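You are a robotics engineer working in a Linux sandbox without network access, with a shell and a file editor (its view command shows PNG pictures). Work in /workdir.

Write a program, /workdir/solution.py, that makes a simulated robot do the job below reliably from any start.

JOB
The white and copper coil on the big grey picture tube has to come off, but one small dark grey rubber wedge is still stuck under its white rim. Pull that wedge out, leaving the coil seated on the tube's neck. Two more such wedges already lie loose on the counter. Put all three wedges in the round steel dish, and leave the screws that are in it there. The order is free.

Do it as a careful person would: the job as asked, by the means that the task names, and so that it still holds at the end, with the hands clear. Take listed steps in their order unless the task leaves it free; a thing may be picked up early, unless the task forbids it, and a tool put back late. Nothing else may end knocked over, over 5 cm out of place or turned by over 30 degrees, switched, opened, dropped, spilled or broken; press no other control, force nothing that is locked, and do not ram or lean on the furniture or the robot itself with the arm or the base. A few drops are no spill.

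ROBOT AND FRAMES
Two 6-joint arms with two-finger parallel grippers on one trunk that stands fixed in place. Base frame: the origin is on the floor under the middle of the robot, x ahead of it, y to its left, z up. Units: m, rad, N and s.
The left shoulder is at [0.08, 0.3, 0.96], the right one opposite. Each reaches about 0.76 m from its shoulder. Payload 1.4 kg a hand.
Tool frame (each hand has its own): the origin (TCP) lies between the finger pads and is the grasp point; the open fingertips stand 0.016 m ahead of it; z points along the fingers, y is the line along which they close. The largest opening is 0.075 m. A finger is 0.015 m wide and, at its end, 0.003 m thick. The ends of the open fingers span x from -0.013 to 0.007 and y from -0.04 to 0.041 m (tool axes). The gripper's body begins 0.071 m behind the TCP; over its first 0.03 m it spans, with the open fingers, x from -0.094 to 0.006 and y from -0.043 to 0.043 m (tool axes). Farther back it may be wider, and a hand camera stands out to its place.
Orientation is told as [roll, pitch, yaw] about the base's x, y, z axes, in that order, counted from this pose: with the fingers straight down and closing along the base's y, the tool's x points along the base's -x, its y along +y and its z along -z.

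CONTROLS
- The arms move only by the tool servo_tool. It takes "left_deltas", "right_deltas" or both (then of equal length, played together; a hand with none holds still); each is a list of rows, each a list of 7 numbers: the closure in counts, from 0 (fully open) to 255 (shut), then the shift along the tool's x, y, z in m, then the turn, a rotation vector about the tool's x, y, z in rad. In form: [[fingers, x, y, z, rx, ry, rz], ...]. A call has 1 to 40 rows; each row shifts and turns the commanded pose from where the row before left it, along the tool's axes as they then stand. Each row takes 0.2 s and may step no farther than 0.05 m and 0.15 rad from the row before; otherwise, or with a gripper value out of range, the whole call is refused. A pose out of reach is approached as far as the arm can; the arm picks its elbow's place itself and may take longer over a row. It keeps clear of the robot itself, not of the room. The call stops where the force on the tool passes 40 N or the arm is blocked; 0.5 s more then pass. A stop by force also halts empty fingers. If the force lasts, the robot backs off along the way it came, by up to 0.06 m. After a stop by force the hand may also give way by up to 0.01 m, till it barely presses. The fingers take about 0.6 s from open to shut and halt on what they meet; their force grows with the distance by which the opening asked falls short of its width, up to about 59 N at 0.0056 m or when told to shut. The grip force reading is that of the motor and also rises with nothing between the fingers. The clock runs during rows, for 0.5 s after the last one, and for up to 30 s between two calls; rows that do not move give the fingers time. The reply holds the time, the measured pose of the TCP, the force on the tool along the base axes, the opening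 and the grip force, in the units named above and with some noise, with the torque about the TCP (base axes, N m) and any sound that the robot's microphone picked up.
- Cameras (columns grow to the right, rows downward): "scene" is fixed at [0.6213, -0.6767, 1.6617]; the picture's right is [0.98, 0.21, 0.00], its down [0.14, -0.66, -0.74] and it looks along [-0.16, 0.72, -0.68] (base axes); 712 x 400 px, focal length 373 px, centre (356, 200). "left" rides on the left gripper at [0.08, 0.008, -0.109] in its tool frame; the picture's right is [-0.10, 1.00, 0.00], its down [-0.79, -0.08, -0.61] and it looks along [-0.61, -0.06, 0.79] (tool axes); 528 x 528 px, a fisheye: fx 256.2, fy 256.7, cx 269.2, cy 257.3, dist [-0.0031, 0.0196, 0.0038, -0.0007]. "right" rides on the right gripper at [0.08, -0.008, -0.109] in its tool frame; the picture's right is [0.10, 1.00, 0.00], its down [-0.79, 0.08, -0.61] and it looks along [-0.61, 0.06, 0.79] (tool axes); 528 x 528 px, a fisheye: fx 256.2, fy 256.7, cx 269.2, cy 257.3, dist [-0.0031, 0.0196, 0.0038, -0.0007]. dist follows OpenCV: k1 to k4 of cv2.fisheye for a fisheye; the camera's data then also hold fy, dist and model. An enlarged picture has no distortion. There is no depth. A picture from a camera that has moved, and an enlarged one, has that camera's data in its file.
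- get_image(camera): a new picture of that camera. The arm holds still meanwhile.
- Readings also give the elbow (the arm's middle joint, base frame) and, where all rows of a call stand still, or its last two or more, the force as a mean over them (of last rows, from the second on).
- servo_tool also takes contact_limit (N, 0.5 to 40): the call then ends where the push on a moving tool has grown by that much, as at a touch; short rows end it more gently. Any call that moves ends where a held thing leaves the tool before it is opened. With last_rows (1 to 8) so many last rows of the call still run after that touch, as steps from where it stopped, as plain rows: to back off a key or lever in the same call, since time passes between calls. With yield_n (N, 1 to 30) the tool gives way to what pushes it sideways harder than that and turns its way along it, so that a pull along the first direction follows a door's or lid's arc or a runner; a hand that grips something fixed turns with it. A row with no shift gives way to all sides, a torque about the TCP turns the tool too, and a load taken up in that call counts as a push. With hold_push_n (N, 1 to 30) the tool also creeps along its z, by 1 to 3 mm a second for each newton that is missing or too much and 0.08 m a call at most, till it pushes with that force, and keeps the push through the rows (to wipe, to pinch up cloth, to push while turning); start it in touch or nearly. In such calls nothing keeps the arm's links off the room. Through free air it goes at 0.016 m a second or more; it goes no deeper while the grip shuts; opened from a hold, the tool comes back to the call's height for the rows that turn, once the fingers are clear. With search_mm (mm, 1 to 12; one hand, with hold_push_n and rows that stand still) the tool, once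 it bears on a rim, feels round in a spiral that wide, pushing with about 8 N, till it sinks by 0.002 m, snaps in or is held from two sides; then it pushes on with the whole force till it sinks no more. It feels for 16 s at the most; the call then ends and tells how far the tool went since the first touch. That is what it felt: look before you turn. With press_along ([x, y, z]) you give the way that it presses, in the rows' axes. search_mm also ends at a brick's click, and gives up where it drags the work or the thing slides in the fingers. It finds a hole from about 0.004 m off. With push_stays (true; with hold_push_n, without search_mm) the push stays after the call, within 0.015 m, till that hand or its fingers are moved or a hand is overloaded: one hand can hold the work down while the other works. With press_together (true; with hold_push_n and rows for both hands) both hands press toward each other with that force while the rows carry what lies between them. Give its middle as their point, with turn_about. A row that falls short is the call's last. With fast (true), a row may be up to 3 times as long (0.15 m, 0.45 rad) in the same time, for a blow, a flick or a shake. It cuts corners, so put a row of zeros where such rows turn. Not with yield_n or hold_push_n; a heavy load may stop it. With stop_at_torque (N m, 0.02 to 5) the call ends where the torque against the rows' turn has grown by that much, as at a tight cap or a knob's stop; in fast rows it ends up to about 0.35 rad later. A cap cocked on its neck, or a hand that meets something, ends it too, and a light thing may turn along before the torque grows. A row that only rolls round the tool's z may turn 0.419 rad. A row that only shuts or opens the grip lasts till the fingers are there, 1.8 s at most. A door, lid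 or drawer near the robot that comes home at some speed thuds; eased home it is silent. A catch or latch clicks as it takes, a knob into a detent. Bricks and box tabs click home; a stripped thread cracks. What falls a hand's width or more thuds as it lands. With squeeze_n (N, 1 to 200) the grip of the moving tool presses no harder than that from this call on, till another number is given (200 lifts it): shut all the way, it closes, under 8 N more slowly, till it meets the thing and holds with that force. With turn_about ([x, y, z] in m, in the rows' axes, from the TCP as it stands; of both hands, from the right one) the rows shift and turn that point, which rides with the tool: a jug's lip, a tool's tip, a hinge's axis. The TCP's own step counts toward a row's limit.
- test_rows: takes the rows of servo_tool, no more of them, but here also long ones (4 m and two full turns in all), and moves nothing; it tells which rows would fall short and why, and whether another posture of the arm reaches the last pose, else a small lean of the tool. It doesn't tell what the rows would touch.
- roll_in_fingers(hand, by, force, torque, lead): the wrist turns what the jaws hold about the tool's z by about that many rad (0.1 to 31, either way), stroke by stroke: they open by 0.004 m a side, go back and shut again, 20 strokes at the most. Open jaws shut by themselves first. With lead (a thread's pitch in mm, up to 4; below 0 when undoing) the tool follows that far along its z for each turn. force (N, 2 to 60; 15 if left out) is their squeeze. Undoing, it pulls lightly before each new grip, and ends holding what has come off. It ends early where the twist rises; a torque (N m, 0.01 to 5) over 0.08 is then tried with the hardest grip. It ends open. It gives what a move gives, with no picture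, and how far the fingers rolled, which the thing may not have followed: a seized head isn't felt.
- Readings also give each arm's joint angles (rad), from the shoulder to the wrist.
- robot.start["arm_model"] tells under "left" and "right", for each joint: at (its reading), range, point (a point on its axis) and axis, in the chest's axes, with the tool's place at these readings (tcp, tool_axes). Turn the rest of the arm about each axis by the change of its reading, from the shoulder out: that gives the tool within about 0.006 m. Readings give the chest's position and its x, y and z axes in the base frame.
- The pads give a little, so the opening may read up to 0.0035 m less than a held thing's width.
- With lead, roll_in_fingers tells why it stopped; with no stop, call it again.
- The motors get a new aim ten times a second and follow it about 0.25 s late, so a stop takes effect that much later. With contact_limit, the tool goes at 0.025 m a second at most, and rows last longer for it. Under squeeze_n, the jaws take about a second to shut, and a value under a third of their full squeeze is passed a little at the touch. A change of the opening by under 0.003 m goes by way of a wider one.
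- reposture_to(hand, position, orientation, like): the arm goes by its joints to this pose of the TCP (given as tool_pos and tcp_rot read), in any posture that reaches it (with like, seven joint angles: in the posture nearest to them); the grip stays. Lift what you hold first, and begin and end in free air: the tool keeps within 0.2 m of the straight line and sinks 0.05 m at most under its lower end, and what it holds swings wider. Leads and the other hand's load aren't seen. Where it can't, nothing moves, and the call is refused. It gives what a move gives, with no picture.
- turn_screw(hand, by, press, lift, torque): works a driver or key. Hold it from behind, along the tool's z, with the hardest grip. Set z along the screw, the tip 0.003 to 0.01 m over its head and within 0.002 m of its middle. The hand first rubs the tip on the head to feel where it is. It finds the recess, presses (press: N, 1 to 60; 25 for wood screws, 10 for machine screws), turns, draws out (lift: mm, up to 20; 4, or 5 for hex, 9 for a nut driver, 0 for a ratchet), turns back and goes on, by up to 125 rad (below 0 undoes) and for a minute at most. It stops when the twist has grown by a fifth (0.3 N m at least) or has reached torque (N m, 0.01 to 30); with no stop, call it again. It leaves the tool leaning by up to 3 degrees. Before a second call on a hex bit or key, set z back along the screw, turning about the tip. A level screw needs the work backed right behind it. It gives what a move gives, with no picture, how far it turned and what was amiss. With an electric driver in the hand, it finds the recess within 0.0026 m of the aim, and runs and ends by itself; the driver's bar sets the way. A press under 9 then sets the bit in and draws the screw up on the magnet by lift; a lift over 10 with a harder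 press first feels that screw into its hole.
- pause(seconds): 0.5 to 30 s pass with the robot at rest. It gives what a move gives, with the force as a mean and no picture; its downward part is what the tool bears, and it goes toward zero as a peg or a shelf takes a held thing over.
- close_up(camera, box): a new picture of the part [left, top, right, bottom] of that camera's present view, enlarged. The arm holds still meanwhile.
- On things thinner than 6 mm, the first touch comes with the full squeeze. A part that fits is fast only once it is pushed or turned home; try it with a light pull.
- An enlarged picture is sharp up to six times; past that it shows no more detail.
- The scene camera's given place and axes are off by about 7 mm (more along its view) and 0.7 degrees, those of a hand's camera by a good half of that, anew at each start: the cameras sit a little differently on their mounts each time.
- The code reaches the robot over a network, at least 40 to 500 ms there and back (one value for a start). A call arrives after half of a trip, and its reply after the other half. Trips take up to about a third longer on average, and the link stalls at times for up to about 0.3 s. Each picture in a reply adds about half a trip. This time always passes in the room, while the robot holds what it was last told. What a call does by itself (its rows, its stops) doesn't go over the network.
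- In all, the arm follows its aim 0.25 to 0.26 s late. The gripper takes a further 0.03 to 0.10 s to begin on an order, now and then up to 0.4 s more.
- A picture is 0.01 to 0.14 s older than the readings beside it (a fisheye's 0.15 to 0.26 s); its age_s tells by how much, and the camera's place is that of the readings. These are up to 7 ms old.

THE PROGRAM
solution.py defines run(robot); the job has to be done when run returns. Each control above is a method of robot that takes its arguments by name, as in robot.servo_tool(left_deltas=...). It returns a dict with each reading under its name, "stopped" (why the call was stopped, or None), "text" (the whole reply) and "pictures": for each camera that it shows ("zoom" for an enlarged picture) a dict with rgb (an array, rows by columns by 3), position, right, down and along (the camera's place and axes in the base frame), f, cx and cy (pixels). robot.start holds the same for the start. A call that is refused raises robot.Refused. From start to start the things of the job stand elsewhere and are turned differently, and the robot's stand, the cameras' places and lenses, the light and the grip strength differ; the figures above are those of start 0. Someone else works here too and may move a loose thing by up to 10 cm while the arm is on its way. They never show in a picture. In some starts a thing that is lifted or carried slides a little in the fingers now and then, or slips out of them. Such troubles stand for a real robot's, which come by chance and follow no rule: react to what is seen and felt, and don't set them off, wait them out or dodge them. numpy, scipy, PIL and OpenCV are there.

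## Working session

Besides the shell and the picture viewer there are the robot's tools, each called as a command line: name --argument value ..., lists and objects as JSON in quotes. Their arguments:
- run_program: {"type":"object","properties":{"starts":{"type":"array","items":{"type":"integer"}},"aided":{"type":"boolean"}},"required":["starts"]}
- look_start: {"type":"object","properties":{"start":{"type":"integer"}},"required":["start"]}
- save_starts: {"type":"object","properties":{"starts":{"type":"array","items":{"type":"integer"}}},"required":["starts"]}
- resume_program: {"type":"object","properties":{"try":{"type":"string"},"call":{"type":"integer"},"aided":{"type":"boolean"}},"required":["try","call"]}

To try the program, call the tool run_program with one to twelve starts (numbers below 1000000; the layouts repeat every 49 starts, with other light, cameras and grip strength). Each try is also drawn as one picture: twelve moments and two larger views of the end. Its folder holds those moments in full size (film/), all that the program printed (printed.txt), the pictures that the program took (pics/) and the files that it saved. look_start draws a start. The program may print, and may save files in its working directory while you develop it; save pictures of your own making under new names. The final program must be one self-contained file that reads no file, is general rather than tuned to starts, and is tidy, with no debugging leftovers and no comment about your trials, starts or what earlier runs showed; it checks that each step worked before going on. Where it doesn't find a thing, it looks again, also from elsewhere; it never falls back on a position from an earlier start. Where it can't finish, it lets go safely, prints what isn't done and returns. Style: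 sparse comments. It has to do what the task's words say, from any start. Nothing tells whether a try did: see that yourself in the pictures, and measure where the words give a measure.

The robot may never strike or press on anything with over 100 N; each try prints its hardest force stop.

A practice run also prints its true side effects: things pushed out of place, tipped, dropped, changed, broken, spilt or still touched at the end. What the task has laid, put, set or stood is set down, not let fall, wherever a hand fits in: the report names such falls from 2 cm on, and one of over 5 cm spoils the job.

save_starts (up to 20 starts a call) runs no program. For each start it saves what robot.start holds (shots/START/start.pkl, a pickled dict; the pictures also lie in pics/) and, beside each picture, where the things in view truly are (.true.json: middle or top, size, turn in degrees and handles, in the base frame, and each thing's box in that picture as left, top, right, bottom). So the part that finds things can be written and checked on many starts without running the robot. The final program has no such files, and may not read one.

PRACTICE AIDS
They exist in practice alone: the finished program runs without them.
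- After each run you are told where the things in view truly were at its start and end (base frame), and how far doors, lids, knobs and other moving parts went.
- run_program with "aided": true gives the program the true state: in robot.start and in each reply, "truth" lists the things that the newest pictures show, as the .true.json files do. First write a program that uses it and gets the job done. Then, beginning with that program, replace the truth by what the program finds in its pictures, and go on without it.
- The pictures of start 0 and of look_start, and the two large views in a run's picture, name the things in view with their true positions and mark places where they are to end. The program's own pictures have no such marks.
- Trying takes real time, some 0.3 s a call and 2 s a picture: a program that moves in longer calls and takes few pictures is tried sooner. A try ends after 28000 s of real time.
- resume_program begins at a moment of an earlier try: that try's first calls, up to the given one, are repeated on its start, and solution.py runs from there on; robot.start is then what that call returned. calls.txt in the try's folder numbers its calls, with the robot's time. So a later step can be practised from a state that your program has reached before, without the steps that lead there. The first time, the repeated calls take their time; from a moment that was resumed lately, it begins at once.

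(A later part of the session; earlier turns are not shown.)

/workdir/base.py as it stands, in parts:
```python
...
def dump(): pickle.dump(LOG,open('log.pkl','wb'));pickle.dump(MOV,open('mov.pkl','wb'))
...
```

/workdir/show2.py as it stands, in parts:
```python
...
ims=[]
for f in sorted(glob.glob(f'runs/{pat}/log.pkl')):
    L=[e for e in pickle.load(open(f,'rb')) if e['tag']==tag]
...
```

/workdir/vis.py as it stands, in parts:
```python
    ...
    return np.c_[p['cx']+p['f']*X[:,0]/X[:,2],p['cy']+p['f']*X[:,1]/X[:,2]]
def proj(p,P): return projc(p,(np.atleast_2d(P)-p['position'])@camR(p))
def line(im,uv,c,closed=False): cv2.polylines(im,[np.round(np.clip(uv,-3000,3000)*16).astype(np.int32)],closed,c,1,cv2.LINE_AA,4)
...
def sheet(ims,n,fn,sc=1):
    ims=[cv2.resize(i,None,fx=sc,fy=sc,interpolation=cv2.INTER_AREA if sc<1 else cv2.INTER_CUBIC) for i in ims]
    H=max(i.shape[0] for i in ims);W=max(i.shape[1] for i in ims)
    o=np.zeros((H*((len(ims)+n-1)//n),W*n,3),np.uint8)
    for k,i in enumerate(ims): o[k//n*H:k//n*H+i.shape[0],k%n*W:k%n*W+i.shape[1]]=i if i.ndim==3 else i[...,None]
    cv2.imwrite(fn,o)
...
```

View /workdir/v/a.png

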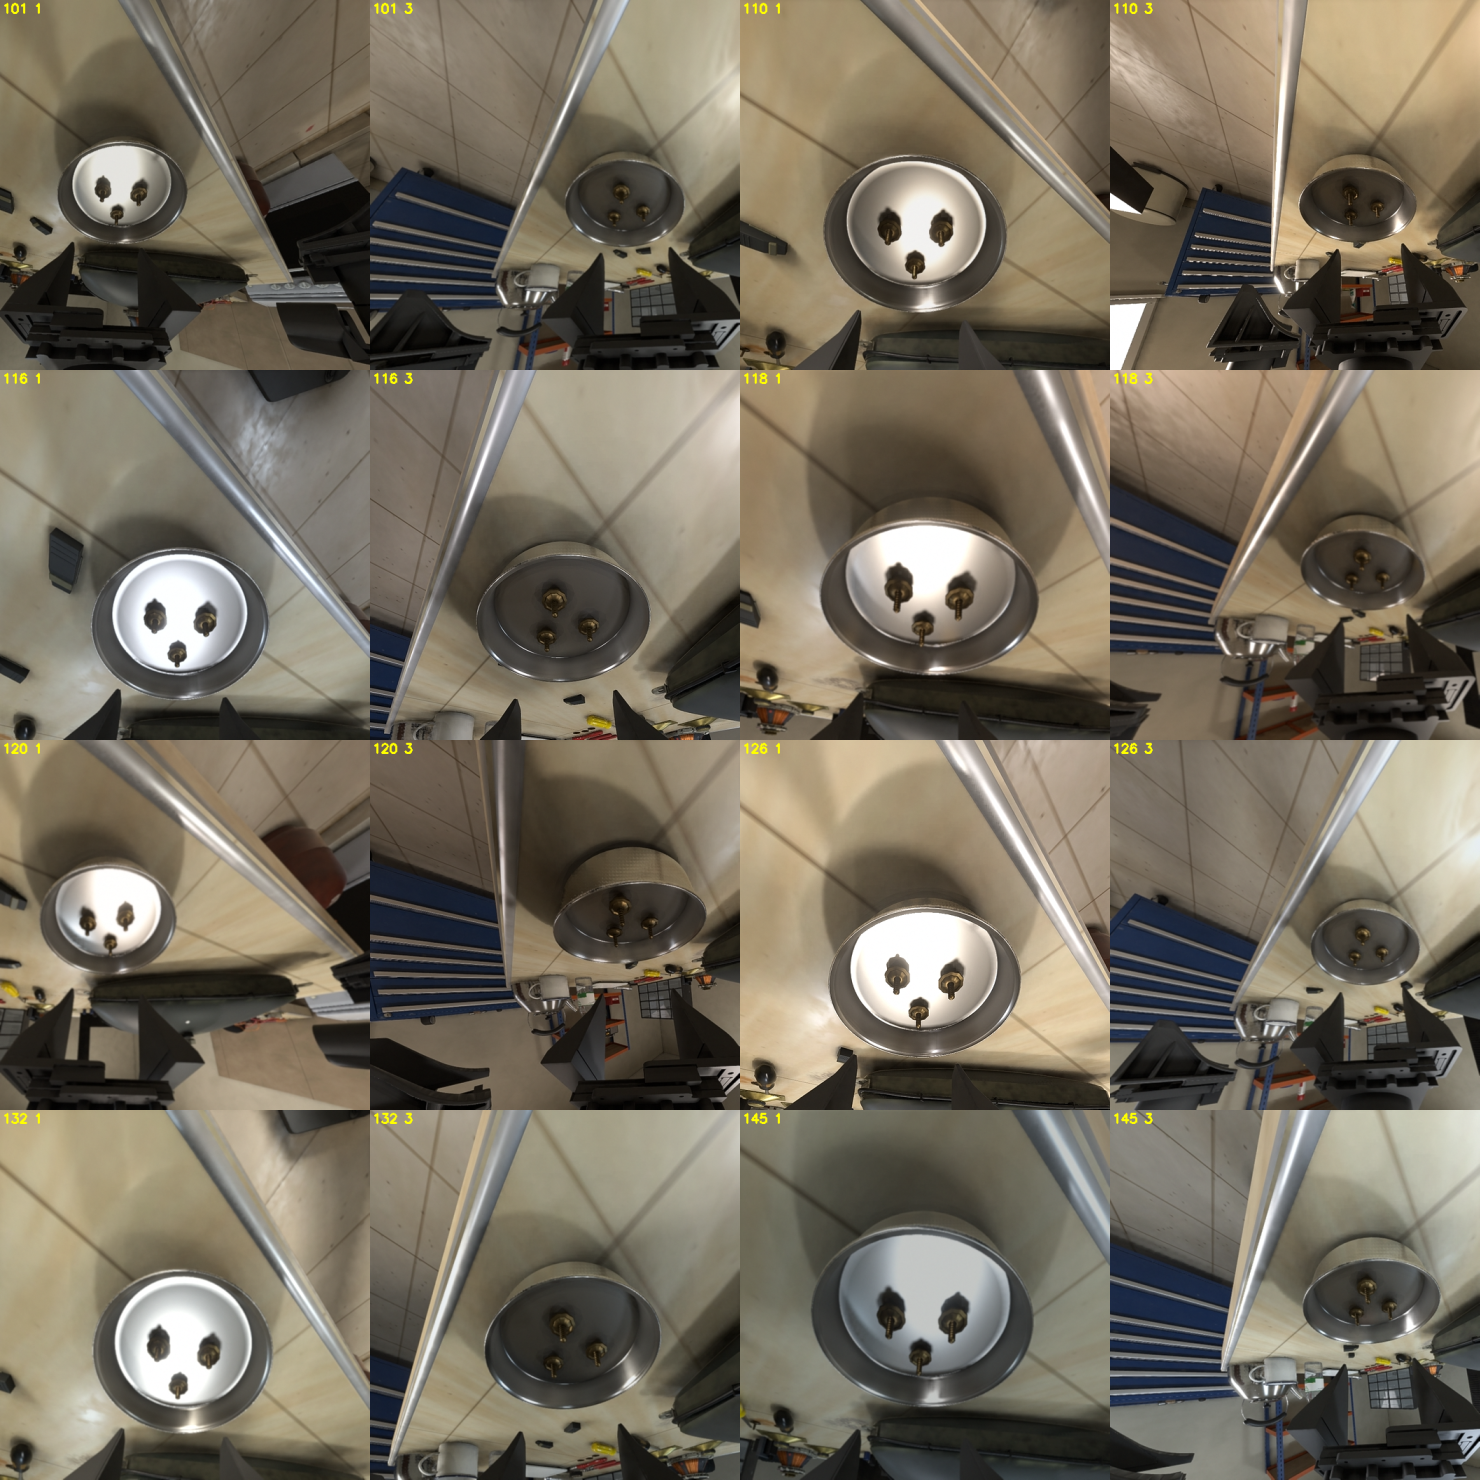

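View /workdir/v/b.png

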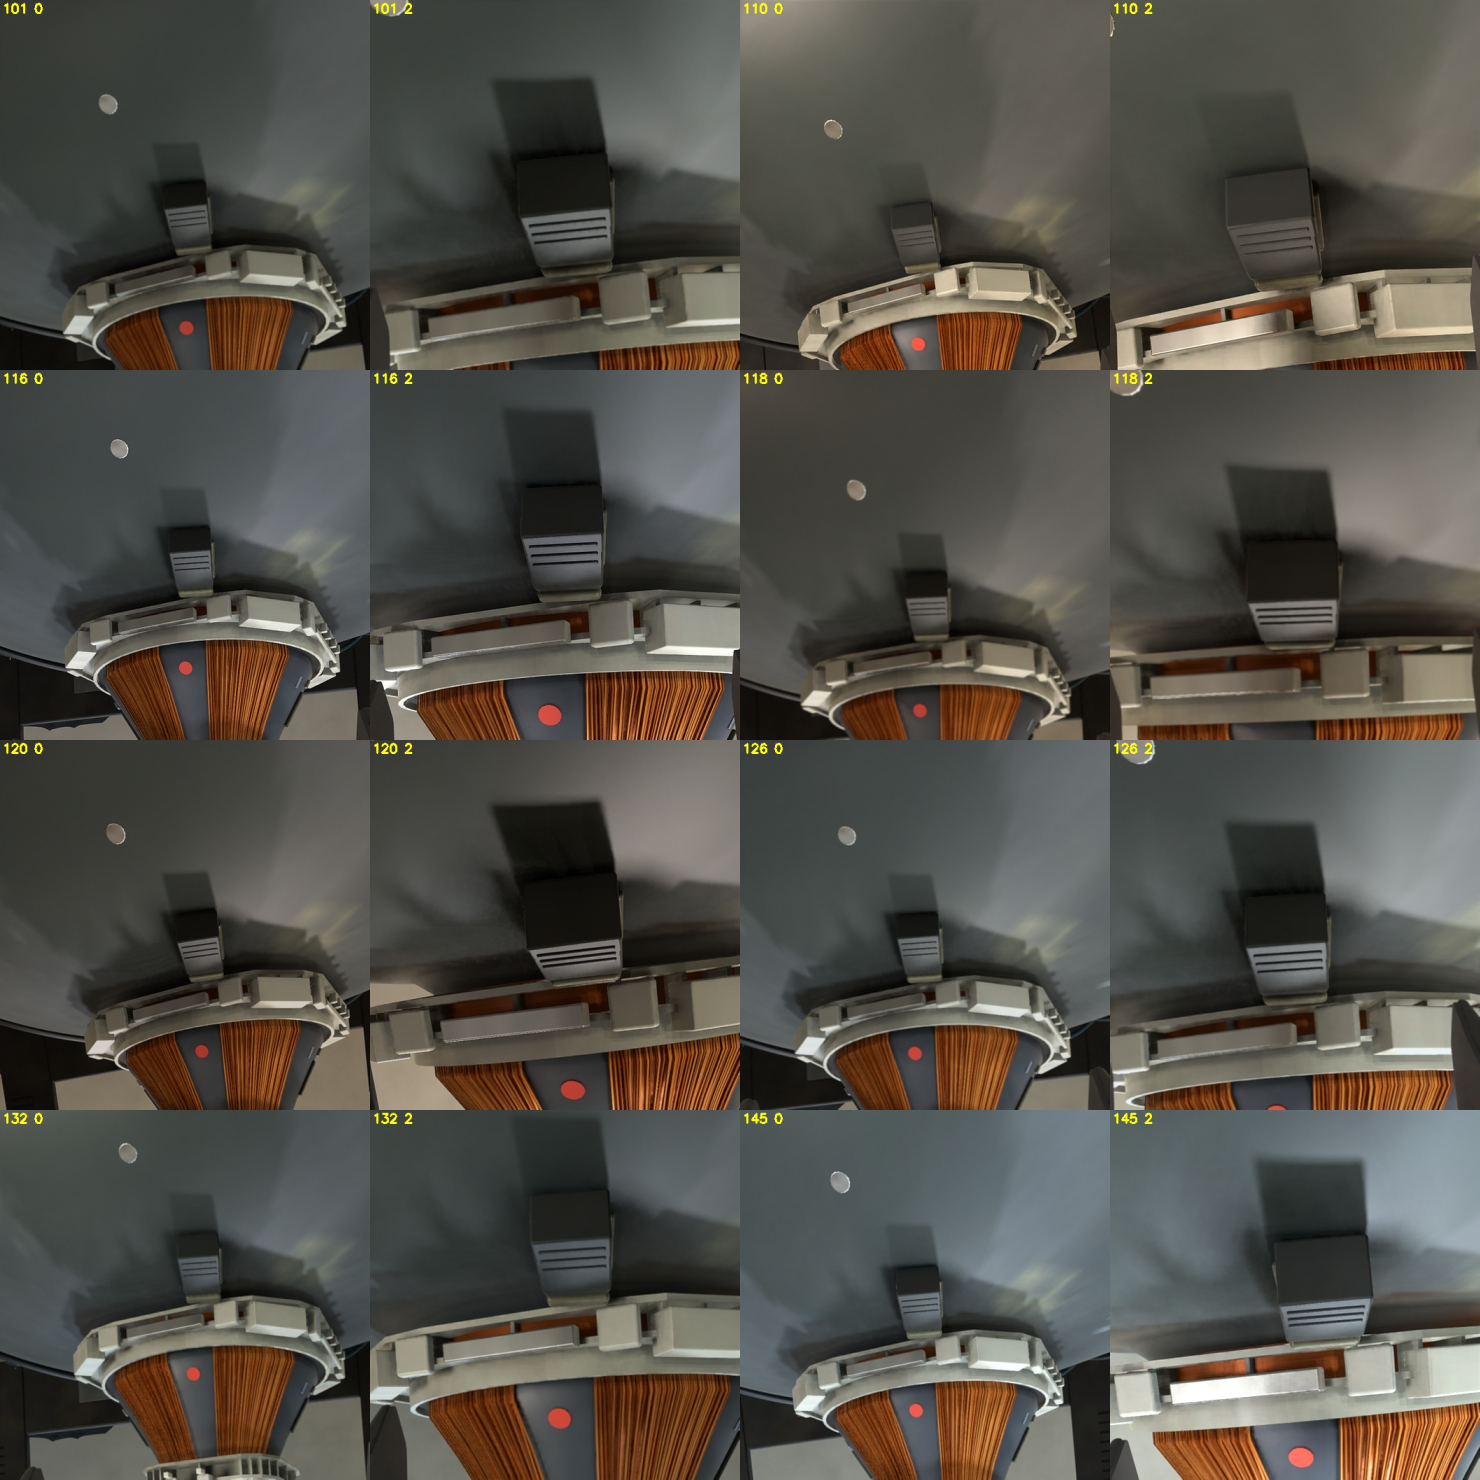

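```bash
mkdir -p /workdir/src; cd /workdir; cat > src/a_geom.py <<'E'
"""Pull the rubber wedge from under the coil and put all three wedges in the steel dish."""
from dataclasses import dataclass
from functools import cached_property
from itertools import product

import cv2
import numpy as np
from scipy.optimize import least_squares
from scipy.spatial import ConvexHull
from scipy.spatial.transform import Rotation

MM = 1e-3
DEG = np.pi / 180
X, Y, Z = np.eye(3)
DOWN = np.diag([-1.0, 1.0, -1.0])
COUNTER = 0.9


class Trouble(Exception):
    """A step did not work."""


# ---------------------------------------------------------------- geometry

def turn(vector):
    return cv2.Rodrigues(np.asarray(vector, float))[0]


def rotvec(R):
    return Rotation.from_matrix(R).as_rotvec()


def norm(v):
    return np.linalg.norm(v, axis=-1)


def unit(v):
    return v / (np.linalg.norm(v, axis=-1, keepdims=True) + 1e-12)


def flat(v):
    return v * [1, 1, 0]


def bearing(v):
    return np.arctan2(v[1], v[0])


def ring(radius, z, n=48):
    a = np.linspace(0, 2 * np.pi, n, endpoint=False)
    return np.c_[radius * np.cos(a), radius * np.sin(a), np.full(n, z)]


def mirrored(points_mm):
    """The points, then their mirror images in y, in metres."""
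    P = np.array(points_mm, float) * MM
    return np.vstack([P, P * [1, -1, 1]])


def hidden(planes, P, eye, margin):
    """Which points the convex solid, grown by margin, hides from the eye."""
    rate = (eye - P) @ planes[:, :3].T
    at = (margin - P @ planes[:, :3].T - planes[:, 3]) / np.where(rate == 0, 1e-12, rate)
    enter = np.where(rate < 0, at, 0).max(1)
    leave = np.where(rate >= 0, at, 1).min(1)
    return enter < leave

E
cat > src/b_shapes.py <<'E'

# ---------------------------------------------------------------- the things' shapes

class Shape:
    """Points along the edges of a thing, in its own frame."""

    def __init__(self, edges, step, solids=(), opening=None):
        rows = []
        for a, b, weight in edges:
            n = max(1, round(norm(b - a) / step))
            rows += [np.r_[a + (b - a) * (i + 0.5) / n, unit(b - a), weight] for i in range(n)]
        rows = np.array(rows)
        self.points, self.tangents, self.weights = rows[:, :3], rows[:, 3:6], rows[:, 6]
        self.step, self.opening = step, opening
        self.solids = [ConvexHull(s).equations for s in solids]

    def visible(self, eye):
        seen = np.ones(len(self.points), bool)
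        for planes in self.solids:
            seen &= ~hidden(planes, self.points, eye, -0.25 * MM)
        if self.opening:
            radius, z = self.opening
            P = self.points
            crossing = P + (eye - P) * ((z - P[:, 2]) / (eye[2] - P[:, 2]))[:, None]
            seen &= (norm(crossing[:, :2]) < radius - 3 * MM) | (P[:, 2] > z - MM)
        return seen


def loop_edges(points, weight):
    return [(a, b, weight) for a, b in zip(points, np.roll(points, -1, 0))]


def prism_edges(corners, weight):
    one, other = np.split(corners, 2)
    across = [(a, b, weight) for a, b in zip(one, other)]
    return loop_edges(one, weight) + loop_edges(other, weight) + across


# A wedge's x points to its thick end; its origin is the middle of its underside.
WEDGE_BODY = mirrored([(21, 9.2, 0), (21, 9.2, 13), (-3, 8.8, 11.6), (-20.8, 6.7, 4.8), (-21, 6.7, 0), (-3, 8.8, 0)])
WEDGE_BAND = mirrored([(-7.6, 8.4, 10), (-8.2, 8.2, 11.6), (-13.4, 8.2, 9.7), (-13.4, 8.4, 7.9)])
WEDGE_PAD = mirrored([(13, 9.7, 0.1), (13, 9.5, 1.5), (-11, 9.1, 1.5), (-11, 9.3, 0.1)])
WEDGE_RIBS = mirrored([(17.5, 8, 13.3), (13.5, 8, 13.1), (9.5, 8, 12.9)])


def wedge_shape(covered=-1.0, WEDGE_BODY=WEDGE_BODY, WEDGE_BAND=WEDGE_BAND, WEDGE_PAD=WEDGE_PAD, WEDGE_RIBS=WEDGE_RIBS):
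    """The wedge, without the part of its nose whose x is under covered."""
    ribs = [(a, b, 0.5) for a, b in zip(*np.split(WEDGE_RIBS, 2))]
    edges = prism_edges(WEDGE_BODY, 1) + prism_edges(WEDGE_BAND, 0.4) + prism_edges(WEDGE_PAD, 0.4) + ribs
    shape = Shape(edges, 1.3 * MM, (WEDGE_BODY, WEDGE_BAND, WEDGE_PAD))
    shape.weights[shape.points[:, 0] < covered] = 0
    return shape


WEDGE = wedge_shape()
STUCK_WEDGE = wedge_shape(covered=-9 * MM)
STUCK_SLOPE = 17 * DEG

RIM_RADIUS, RIM_HEIGHT = 0.0735, 0.042
FLOOR_RADIUS, FLOOR_HEIGHT = 0.06, 0.014
DISH = Shape(loop_edges(ring(RIM_RADIUS, RIM_HEIGHT, 120), 1) + loop_edges(ring(FLOOR_RADIUS, FLOOR_HEIGHT, 100), 0.3),
             3.8 * MM, opening=(RIM_RADIUS, RIM_HEIGHT))

E
cat > src/c_view.py <<'E'

# ---------------------------------------------------------------- pictures

@dataclass
class Fit:
    """Where a shape lies, and how well the picture bears that out."""
    R: np.ndarray
    t: np.ndarray
    score: float = 0.0

    def place(self, P):
        return P @ self.R.T + self.t


class View:
    """An undistorted picture with the place of its camera."""

    def __init__(self, picture, eye=None, axes=None, blockers=()):
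        self.rgb = np.asarray(picture["rgb"], np.float32)
        self.size = np.array(self.rgb.shape[1::-1])
        self.f = picture["f"]
        self.middle = np.array([picture["cx"], picture["cy"]]) - 0.5
        self.eye = np.array(picture["position"]) if eye is None else eye
        self.axes = camera_axes(picture) if axes is None else axes
        self.blockers = [ConvexHull(b).equations for b in blockers]

    @cached_property
    def smooth(self):
        return cv2.GaussianBlur(self.rgb, (0, 0), 0.9)

    def depth(self, P):
        return (P - self.eye) @ self.axes[:, 2]

    def project(self, P):
        C = (P - self.eye) @ self.axes
        return self.middle + self.f * C[..., :2] / np.maximum(C[..., 2:], 1e-4)

    def ray(self, uv):
        d = (np.asarray(uv) - self.middle) / self.f
        return d @ self.axes[:, :2].T + self.axes[:, 2]

    def on_plane(self, uv, z):
        d = self.ray(uv)
        return self.eye + d * (z - self.eye[2]) / np.minimum(d[..., 2:], -1e-4)

    def shows(self, P):
        uv = self.project(P)
        seen = ((uv > 2) & (uv < self.size - 3)).all(-1)
        for planes in self.blockers:
            seen &= ~hidden(planes, P, self.eye, MM)
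        return seen

    def outline(self, shape, R, t):
        """The shape's edge points that face the camera: in space, in the picture, their normals and weights."""
        keep = shape.visible((self.eye - t) @ R) & (shape.weights > 0)
        P = shape.points[keep] @ R.T + t
        uv = self.project(P)
        along = self.project(P + shape.step * shape.tangents[keep] @ R.T) - uv
        foreshortening = np.minimum(1, norm(along) * self.depth(P) / (self.f * shape.step))
        return P, uv, unit(along[:, ::-1] * [1, -1]), shape.weights[keep] * foreshortening

    def edge_directions(self, scale, faint):
        """Each pixel's edge direction as a doubled angle, about 1 long where the edge is clear."""
        small = cv2.resize(self.rgb, None, fx=scale, fy=scale, interpolation=cv2.INTER_AREA)
        tone = np.log(cv2.GaussianBlur(small, (0, 0), 0.6) + 20)
        gx, gy = (cv2.Sobel(tone, cv2.CV_32F, *d, scale=0.25) for d in ((1, 0), (0, 1)))
        xx, yy, xy = (gx * gx).mean(2), (gy * gy).mean(2), (gx * gy).mean(2)
        field = np.dstack([xx - yy, 2 * xy]) / (xx + yy + faint * np.sqrt(xx + yy) + 1e-9)[..., None]
        return cv2.GaussianBlur(field, (0, 0), 0.8)

    def nearest_edges(self, uv, normals, reach, width):
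        """Offset along each normal to the likeliest edge, and that edge's contrast."""
        s = np.arange(-reach - 1.5, reach + 1.6, 0.5)
        line = uv[:, None] + s[:, None] * normals[:, None]
        side = (normals[:, ::-1] * [1, -1])[:, None] * width
        profile = sum(sample(self.smooth, line + k * side) for k in (-0.5, -0.17, 0.17, 0.5)) / 4
        jump = norm(profile[:, 4:] - profile[:, :-4]) / np.sqrt(3)
        before, peak, after = jump[:, :-2], jump[:, 1:-1], jump[:, 2:]
        contrast = ((peak >= before) & (peak > after)) * peak / (profile[:, 3:-3].mean(2) + 20)
        s = s[3:-3]
        best = (contrast / (contrast + 0.15) * np.exp(-0.5 * (s / reach) ** 2)).argmax(1)
        at = np.arange(len(uv)), best
        nudge = 0.25 * (before[at] - after[at]) / np.minimum(before[at] - 2 * peak[at] + after[at], -1e-6)
        return s[best] + np.clip(nudge, -0.5, 0.5), contrast[at]


def camera_axes(picture):
    return np.array([picture["right"], picture["down"], picture["along"]]).T


def sample(image, uv):
    return cv2.remap(image, uv.astype(np.float32), None, cv2.INTER_LINEAR, borderMode=cv2.BORDER_REPLICATE)


def slide(view, shape, guesses, spread, faint):
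    """Slide each guess across the picture, by up to spread metres, to where its edges agree best."""
    pixels = view.f / np.median([view.depth(g.t) for g in guesses])
    scale = min(1.0, 1.8 / (shape.step * pixels))
    reach = int(spread * pixels * scale) + 2
    field = view.edge_directions(scale, faint)
    border = 40
    field = cv2.copyMakeBorder(field, *[border] * 4, cv2.BORDER_CONSTANT)
    found = []
    for guess in guesses:
        _, uv, normals, weights = view.outline(shape, guess.R, guess.t)
        cells = np.round((uv + 0.5) * scale - 0.5).astype(int) + border
        corner, extent = cells.min(0), np.ptp(cells, axis=0) + 1
        low, high = np.maximum(corner - reach, 0), np.minimum(corner + extent + reach, field.shape[1::-1])
        if (high - low < extent).any():
            continue
        nx, ny = normals.T
        stamp = np.zeros((*extent[::-1], 2), np.float32)
        np.add.at(stamp, tuple((cells - corner).T[::-1]), weights[:, None] * np.c_[nx * nx - ny * ny, 2 * nx * ny])
        agreement = cv2.matchTemplate(field[low[1]:high[1], low[0]:high[0]], stamp, cv2.TM_CCORR)
        _, best, _, at = cv2.minMaxLoc(agreement)
        shift = (low + at - corner) / scale
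        t = view.eye + view.ray(view.project(guess.t) + shift) * view.depth(guess.t)
        found.append(Fit(guess.R, t, best / weights.sum()))
    return sorted(found, key=lambda fit: -fit.score)


def refine(view, shape, start, slack, faint):
    """Pull the shape onto the picture's edges; slack is how far it may turn about x, y and z."""
    R, t = start.R, start.t
    step = shape.step * view.f / view.depth(t)
    stiffness = 1 / np.r_[slack, 0.03, 0.03, 0.03] ** 2
    for reach in np.maximum(step * np.array([1.3, 1, 0.7, 0.5, 0.35, 0.3]), 1.5):
        P, uv, normals, weights = view.outline(shape, R, t)
        offset, contrast = view.nearest_edges(uv, normals, reach, step)
        shown = weights * view.shows(P)
        clear = shown * contrast / (contrast + faint)
        slant = ((uv - view.middle) * normals).sum(1) / view.f
        pull = np.c_[normals, -slant] @ view.axes.T * (view.f / view.depth(P))[:, None]
        J = np.c_[np.cross(P - t, pull), pull]
        strain = np.r_[rotvec(R @ start.R.T), t - start.t]
        change = np.zeros(6)
        for _ in range(3):
            trust = clear / (1 + ((offset - J @ change) / (0.4 * reach)) ** 2) / reach ** 2
            change = np.linalg.solve((J.T * trust) @ J + np.diag(stiffness), (J.T * trust) @ offset - stiffness * strain)
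        R, t = turn(change[:3]) @ R, t + change[3:]
    on_edge = np.exp(-0.5 * ((offset - J @ change) / (0.7 * reach)) ** 2)
    return Fit(R, t, (clear * on_edge).sum() / max(shown.sum(), 0.6 * weights.sum()))


def match(view, shape, place, turns, spread, slack, ranges=(0.94, 1, 1.06), faint=0.05, tries=5):
    """The best fit of the shape near a place, over the given turns and relative distances."""
    if view.depth(place) < 0.03:
        return Fit(turns[0], place)
    guesses = [Fit(R, view.eye + (place - view.eye) * k) for R in turns for k in ranges]
    fits = [refine(view, shape, g, slack, faint) for g in slide(view, shape, guesses, spread, faint)[:tries]]
    return max(fits, key=lambda fit: fit.score, default=Fit(turns[0], place))

E
cat > mk.sh <<'E'
cd /workdir; cat src/*.py > main.py
E
sh mk.sh
cat > dev.py <<'E'
import pickle,glob,time,sys
from main import *
import main
from vis import sheet
np.set_printoptions(precision=4,suppress=True,linewidth=200)
def logs(tags,pat='00[78]*'):
    for f in sorted(glob.glob(f'runs/{pat}/log.pkl')):
        for i,e in enumerate(pickle.load(open(f,'rb'))):
            if e['tag'] in tags: e['name']=f"{f.split('/')[1][9:]}:{i}"; yield e
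def things(e,n): return [t for t in e['truth'] if t['name']==n]
def true_wedge(w):
    R=turn(Z*w['yaw']*DEG)@turn(Y*w['tilt']*DEG); return Fit(R,np.array(w['centre'])-R[:,2]*.0067 if w['tilt'] else np.array([*w['centre'][:2],.9]))
def draw(v,shape,fit,size=None,txt='',gam=1,im=None):
    if im is None: im=(255*(v.rgb[...,::-1]/255)**gam).astype(np.uint8).copy()
    uv=v.outline(shape,fit.R,fit.t)[1]
    for u in uv:
        if abs(u).max()<1e4: cv2.circle(im,tuple(np.round(u*16).astype(int)),12,(0,0,255),-1,cv2.LINE_AA,4)
    if size: im=cv2.getRectSubPix(im,size,tuple(((uv.max(0)+uv.min(0))/2).round()))
    cv2.putText(im,txt,(3,14),0,.45,(0,255,255),1)
    return im
def hand_error(e,fit,true):
    E=true.R@fit.R.T
    return rotvec(E)/DEG,(true.t+E@(e['p']-fit.t)-e['p'])/MM
E
cat > t1.py <<'E'
from dev import *
out=[];ims=[]
for e in logs(('w','sr')):
    v=View(e['pic'])
    w=min(things(e,'rubber wedge'),key=lambda t:norm(v.project(np.array(t['centre']))-v.size/2))
    tr=true_wedge(w)
    if w['tilt'] or norm(v.project(tr.t)-v.size/2)>120: continue
    t0=time.time()
    fit=match(v,WEDGE,tr.t,[turn(Z*a*DEG) for a in range(0,360,10)],.03,np.array([3,3,10])*DEG if e['tag']=='w' else np.array([.7,.7,10])*DEG,ranges=(.94,1,1.06) if e['tag']=='w' else (1,))
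    r,dp=hand_error(e,fit,tr)
    out.append((e['name'],e['tag'],w['size'][2],fit.R,fit.t,fit.score,tr.R,tr.t,norm(r)))
    if norm(r)>7 or fit.score<.5: print(e['name'],e['tag'],w['size'][2],round(fit.score,2),r.round(1),dp.round(1),round(time.time()-t0,2));ims.append(draw(v,WEDGE,fit,(300,240),e['name']))
pickle.dump(out,open('v/wfits.pkl','wb'));print(len(out),np.percentile([o[5] for o in out],[0,10,50,90]))
if ims:sheet(ims[:20],5,'v/a.png')
E
export OMP_NUM_THREADS=1; time python3 t1.py
```

```text
109 [0.5067 0.5816 0.6364 0.6916]
real	0m28.453s
user	0m27.714s
sys	0m0.296s
```

```bash
cd /workdir; cat > t2.py <<'E'
from dev import *
# joint shape fit, per wedge, by Schur complement
F={o[0]:o for o in pickle.load(open('v/wfits.pkl','rb'))}
def parts(m):
    w0,h0,xk,wk,hk,xn,wn,hn,xb,wb,bx1,bz1,bx2,bz2,bx3,bz3,bx4,bz4,bw,px1,px2,pw1,pw2,ph,r1,r2,r3,rz=m
    return (mirrored([(21,w0,0),(21,w0,h0),(xk,wk,hk),(xn,wn,hn),(-21,wn,0),(xb,wb,0)]),mirrored([(bx1,bw,bz1),(bx2,bw-.2,bz2),(bx3,bw-.2,bz3),(bx4,bw,bz4)]),
      mirrored([(px1,pw1,.1),(px1,pw1-.2,ph),(px2,pw2-.2,ph),(px2,pw2,.1)]),mirrored([(r1,8,rz),(r2,8,rz-.2),(r3,8,rz-.4)]))
m0=np.array([9.2,13,-3,8.8,11.6,-20.8,6.7,4.8,-3,8.8,-7.6,10,-8.2,11.6,-13.4,9.7,-13.4,7.9,8.4,13,-11,9.7,9.3,1.5,17.5,13.5,9.5,13.3])
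def E(m):
    a,b,c,d=parts(m);return prism_edges(a,1)+prism_edges(b,.4)+prism_edges(c,.4)+[(p,q,.5) for p,q in zip(*np.split(d,2))]
def pts(m,ns): return np.array([a+(b-a)*(i+.5)/n for (a,b,_),n in zip(E(m),ns) for i in range(n)])
for h in(.014,.013):
    D=[dict(e=e,v=View(e['pic']),fit=Fit(*F[e['name']][3:5]),tr=Fit(*F[e['name']][6:8])) for e in logs(('w','sr')) if e['name'] in F and F[e['name']][2]==h]
    m=m0.copy()
    for it in range(8):
        sh=wedge_shape(-1,*parts(m));ns=[max(1,round(norm(b-a)/sh.step)) for a,b,_ in E(m)];P0=pts(m,ns)
        dP=np.stack([(pts(m+.01*np.eye(len(m))[k],ns)-P0)/.01 for k in range(len(m))],2)
        H=np.eye(len(m))*3;g=3*(m0-m)
        for d in D:
            v=d['v'];sl=np.array([3,3,10] if d['e']['tag']=='w' else [.7,.7,10])*DEG
            f=d['fit']=refine(v,sh,d['fit'],sl,.05)
            if d['e']['tag']!='w':continue
            k=sh.visible((v.eye-f.t)@f.R);P,uv,n,w=v.outline(sh,f.R,f.t);step=sh.step*v.f/v.depth(f.t)
            off,c=v.nearest_edges(uv,n,step*.5,step);w=w*c/(c+.1)/(1+(off/(.2*step))**2)
            pull=np.c_[n,-((uv-v.middle)*n).sum(1)/v.f]@v.axes.T*(v.f/v.depth(P))[:,None]
            A=np.c_[np.cross(P-f.t,pull),pull];B=np.einsum('ni,nik->nk',pull@f.R,dP[k])
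            Ai=np.linalg.inv((A.T*w)@A+np.diag([100,100,100,0,0,0]));BA=(B.T*w)@A
            H+=(B.T*w)@B-BA@Ai@BA.T;g+=(B.T*w)@off-BA@Ai@((A.T*w)@off)
        m=m+np.linalg.solve(H,g)
    print(h,m.round(1),np.percentile([d['fit'].score for d in D],[0,10,50,90]))
    print(' scene range ratio',np.sort([norm(d['fit'].t-d['v'].eye)/norm(d['tr'].t-d['v'].eye) for d in D if d['e']['tag']=='sr']).round(3))
    print(' hand range diff',np.percentile([norm(d['fit'].t-d['v'].eye)-norm(d['tr'].t-d['v'].eye) for d in D if d['e']['tag']=='w'],[10,50,90]))
    for d in D:
        if d['e']['tag']=='w' and d['e']['name'][:3] in('101','118','145'): print(d['e']['name'],*[a.round(1) for a in hand_error(d['e'],d['fit'],d['tr'])])
E
cat > t3.py <<'E'
from dev import *
ims=[]
for e in logs(('d','ss')):
    v=View(e['pic']);D=np.array(things(e,'steel parts dish')[0]['centre']);D[2]=.9
    hand=e['tag']=='d'
    turns=[turn(np.array([a,b,0])*DEG) for a in(-3,0,3) for b in(-3,0,3)] if hand else [np.eye(3)]
    fit=match(v,DISH,D,turns,.06,np.array([3,3,.01] if hand else [.7,.7,.01])*DEG,ranges=(.92,.96,1,1.04,1.08) if hand else (1,))
    r,dp=hand_error(e,fit,Fit(np.eye(3),D))
    print(e['name'],e['tag'],e['side'][0],round(fit.score,2),r[:2].round(1),dp.round(0) if hand else '',round((norm(fit.t-v.eye)-norm(D-v.eye))*1e3),end=' | ' )
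    if len(ims)<6 and e['name'][:3] in('101','118'): ims.append(draw(v,DISH,fit,(520,400),e['name']))
sheet(ims,3,'v/a.png')
E
export OMP_NUM_THREADS=1; python3 t2.py; python3 t3.py
```

```text
0.014 [  9.3  13.8  -3.    8.9  12.2 -20.8   6.9   5.5  -3.4   8.6  -7.2  10.8  -8.2  12.2 -13.8  10.1 -13.2   8.    8.3  13.  -10.9   9.4   8.6   1.5  17.2  13.2   9.1  13.9] [0.5621 0.6225 0.6785 0.7267]
 scene range ratio [0.993 1.005 1.01  1.012 1.012 1.013 1.014 1.017 1.017 1.018 1.022]
 hand range diff [-0.0054  0.0006  0.0084]
101:10 [-1.7  4.9 -2.7] [  2.9  -5.8 -19.6]
101:11 [-2.5  3.8 -3.7] [ -0.9  -3.  -15.2]
101:12 [-0.2  3.4 -3. ] [ -1.6  -4.6 -22. ]
101:13 [-1.9  4.1 -3.3] [  1.6  -0.6 -15.6]
118:10 [-1.7  2.8  0.7] [-4.2  0.5 -8.1]
118:11 [-1.6  2.4  1.1] [-0.7 -4.8 -9.8]
118:12 [-1.3  2.4  1.1] [ 1.4 -4.1 -7.7]
118:13 [-1.5  2.6  0.4] [ -4.1   0.5 -11.1]
145:10 [-2.5 -0.6  0. ] [3.  5.4 2.5]
145:11 [-1.9 -1.8 -0. ] [3.1 4.7 0.7]
145:12 [-1.1 -1.7  0.6] [0.8 4.9 0.4]
145:13 [-2.4 -1.2 -0. ] [1.3 4.5 0.9]
0.013 [  9.4  12.8  -3.    8.8  11.3 -20.8   6.9   4.3  -2.1   9.3  -7.7   9.3  -8.2  10.9 -13.7   9.1 -13.2   7.6   8.4  13.1 -11.    9.8   9.8   1.2  17.2  13.2   9.1  12.8] [0.4941 0.6064 0.6597 0.7195]
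 scene range ratio [1.002 1.006 1.008 1.011 1.015 1.015 1.018 1.019 1.021 1.022 1.022]
 hand range diff [-0.0041  0.0029  0.0084]
101:14 [-0.8  3.9 -3.2] [  1.9  -5.5 -10.8]
101:15 [-1.2  4.  -3.1] [ -2.9  -4.5 -12. ]
101:16 [-1.3  3.2 -3.7] [ -4.2  -4.4 -15. ]
101:17 [-1.   3.7 -2.8] [ -0.1  -0.9 -13.6]
118:14 [-1.  2.  1.] [-3.5 -5.4 -9.7]
118:15 [-1.7  2.9  1.3] [-1.  -7.8 -7.4]
118:16 [-1.7  1.3 -0.3] [ 0.1 -5.2 -6.3]
118:17 [-1.4  2.3  1.5] [ -5.3  -2.7 -10.6]
145:14 [-0.6 -0.9  0.9] [-1.   0.7  4.2]
145:15 [-1.9  0.2  0.2] [4.9 2.5 4.2]
145:16 [-1.2 -3.2 -0.3] [-1.3  4.8  0.9]
145:17 [-1.4 -1.3 -0.7] [5.1 4.1 1. ]
11:3 ss r 0.75 [0.5 0.2]  -9 | 11:33 d r 0.72 [ 0.7 -1.5] [-7.  0.  1.] 3 | 11:35 d r 0.73 [ 1.2 -0.2] [-5.  1.  2.] 4 | 11:49 d l 0.75 [-0.3 -1.1] [ 1. -7.  1.] -4 | 11:51 d l 0.76 [-0.3 -1.3] [ 1. -7.  1.] -5 | 11:53 d l 0.75 [-0.3 -1.4] [ 1. -8. -0.] -6 | 2:3 ss r 0.77 [0.1 0.3]  -6 | 2:33 d r 0.75 [-2.   0.2] [-2. -2. -1.] 3 | 2:35 d r 0.7 [-0.8 -0.9] [-4. -5. -2.] 2 | 2:37 d r 0.7 [-1.3  0.7] [-3. -4. -1.] 3 | 2:51 d l 0.61 [-0.6  2.2] [ 3.  9. -5.] 0 | 2:53 d l 0.6 [1.1 0.9] [ 2.  6. -8.] -2 | 2:55 d l 0.76 [1.4 1.8] [ 3.  4. -7.] -2 | 27:3 ss r 0.78 [ 0.  -0.4]  0 | 27:33 d r 0.52 [ 2.4 -2.2] [-13. -19.  -7.] 2 | 27:35 d r 0.63 [-1.3  2.3] [  1. -10.  -2.] 4 | 27:37 d r 0.57 [-1.4  3.4] [  0. -10.  -4.] 3 | 27:49 d l 0.81 [ 1.5 -0.4] [ 4.  4. -6.] -3 | 101:3 ss r 0.73 [ 0.1 -0.1]  -4 | 101:9 d r 0.68 [-1.7  4. ] [ 21.  -7. -13.] -11 | 101:18 d r 0.62 [0.  0.6] [  5.  -9. -14.] -9 | 101:19 d r 0.61 [-2.4  4.2] [  6. -10. -13.] -4 | 101:30 d l 0.67 [1.6 1.1] [ 3. -0. -9.] -7 | 101:31 d l 0.6 [1.9 2.3] [ 0.  0. -4.] -1 | 110:3 ss r 0.75 [0.4 0.2]  2 | 110:9 d r 0.7 [-0.  -1.5] [-2.  2.  1.] -1 | 110:18 d r 0.71 [ 0.1 -2.4] [-7.  2. -1.] 0 | 110:19 d r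 0.72 [ 0.1 -2.1] [-5.  1. -1.] 0 | 110:30 d l 0.55 [0.6 1.5] [  5.  15. -14.] -1 | 110:31 d l 0.56 [1.4 3.1] [ 6. 22. -9.] 8 | 116:3 ss r 0.74 [-0.1 -0.4]  -8 | 116:9 d r 0.72 [2.1 3.2] [  1.  -2. -14.] -6 | 116:18 d r 0.61 [0.1 2.2] [ -6.  -8. -10.] -1 | 116:19 d r 0.54 [0.2 1.9] [-7. -6. -8.] 1 | 116:30 d l 0.74 [-0.4 -0.7] [-5.  2. -1.] 2 | 116:31 d l 0.76 [-0.6 -0.9] [-4.  3.  0.] 3 | 118:3 ss r 0.72 [-0.5 -0.3]  -13 | 118:9 d r 0.64 [-1.7  3.2] [-1.  3. -4.] -2 | 118:18 d r 0.64 [-2.   0.5] [  0.  -5. -12.] -4 | 118:19 d r 0.77 [-2.7  1.9] [  1.  -6. -11.] -2 | 118:30 d l 0.43 [-2.2  3.1] [-3. 12. -3.] 7 | 118:31 d l 0.46 [-1.   3.2] [ 0. 11. -7.] 3 | 120:3 ss r 0.74 [ 0.2 -0.3]  -15 | 120:9 d r 0.67 [3.3 0.5] [15. -9. -3.] -9 | 120:18 d r 0.47 [-0.5 -1.2] [ 4.  9. -3.] -8 | 120:19 d r 0.64 [1.8 0.3] [ 3.  4. -7.] -8 | 120:30 d l 0.71 [ 1.7 -1. ] [ 5. -9. -6.] -11 | 120:31 d l 0.77 [ 1.4 -1. ] [ 5. -9. -5.] -11 | 126:3 ss r 0.79 [0.1 0.3]  -14 | 126:9 d r 0.71 [0.7 4.7] [ 9. -1. -7.] -4 | 126:18 d r 0.65 [-0.3  3.6] [ 1. -9. -8.] 1 | 126:19 d r 0.67 [-0.7  5.4] [  1. -11.  -8.] 2 | 126:30 d l 0.69 [-0.   0.9] [-4.  9. -2.] 5 | 126:31 d l 0.74 [-0.1  1. ] [-3.  9. -1.] 6 | 132:3 ss r 0.46 [ 0.6 -0. ]  -18 | 132:9 d r 0.64 [-0.2  0.9] [-5. -0. -4.] 0 | 132:18 d r 0.68 [-1.3  0.7] [-2. -2. -1.] 1 | 132:19 d r 0.65 [-1.5  0.1] [-2. -1. -2.] 0 | 132:30 d l 0.74 [-1.2 -3.7] [-14.  -2.  12.] 11 | 132:31 d l 0.67 [-0.9 -3.7] [-13.  -3.  12.] 11 | 145:3 ss r 0.78 [-0.4 -0.2]  -19 | 145:9 d r 0.68 [-1.3 -0.8] [ 8.  3. -1.] -8 | 145:18 d r 0.68 [-2.4 -1.7] [ 5.  6. -1.] -6 | 145:19 d r 0.75 [-1.5 -0.9] [ 6.  4. -1.] -6 | 145:30 d l 0.7 [ 1.7 -0.4] [ 2. -7. -5.] -7 | 145:31 d l 0.75 [ 1.8 -0.6] [ 2. -8. -5.] -8 | 
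```

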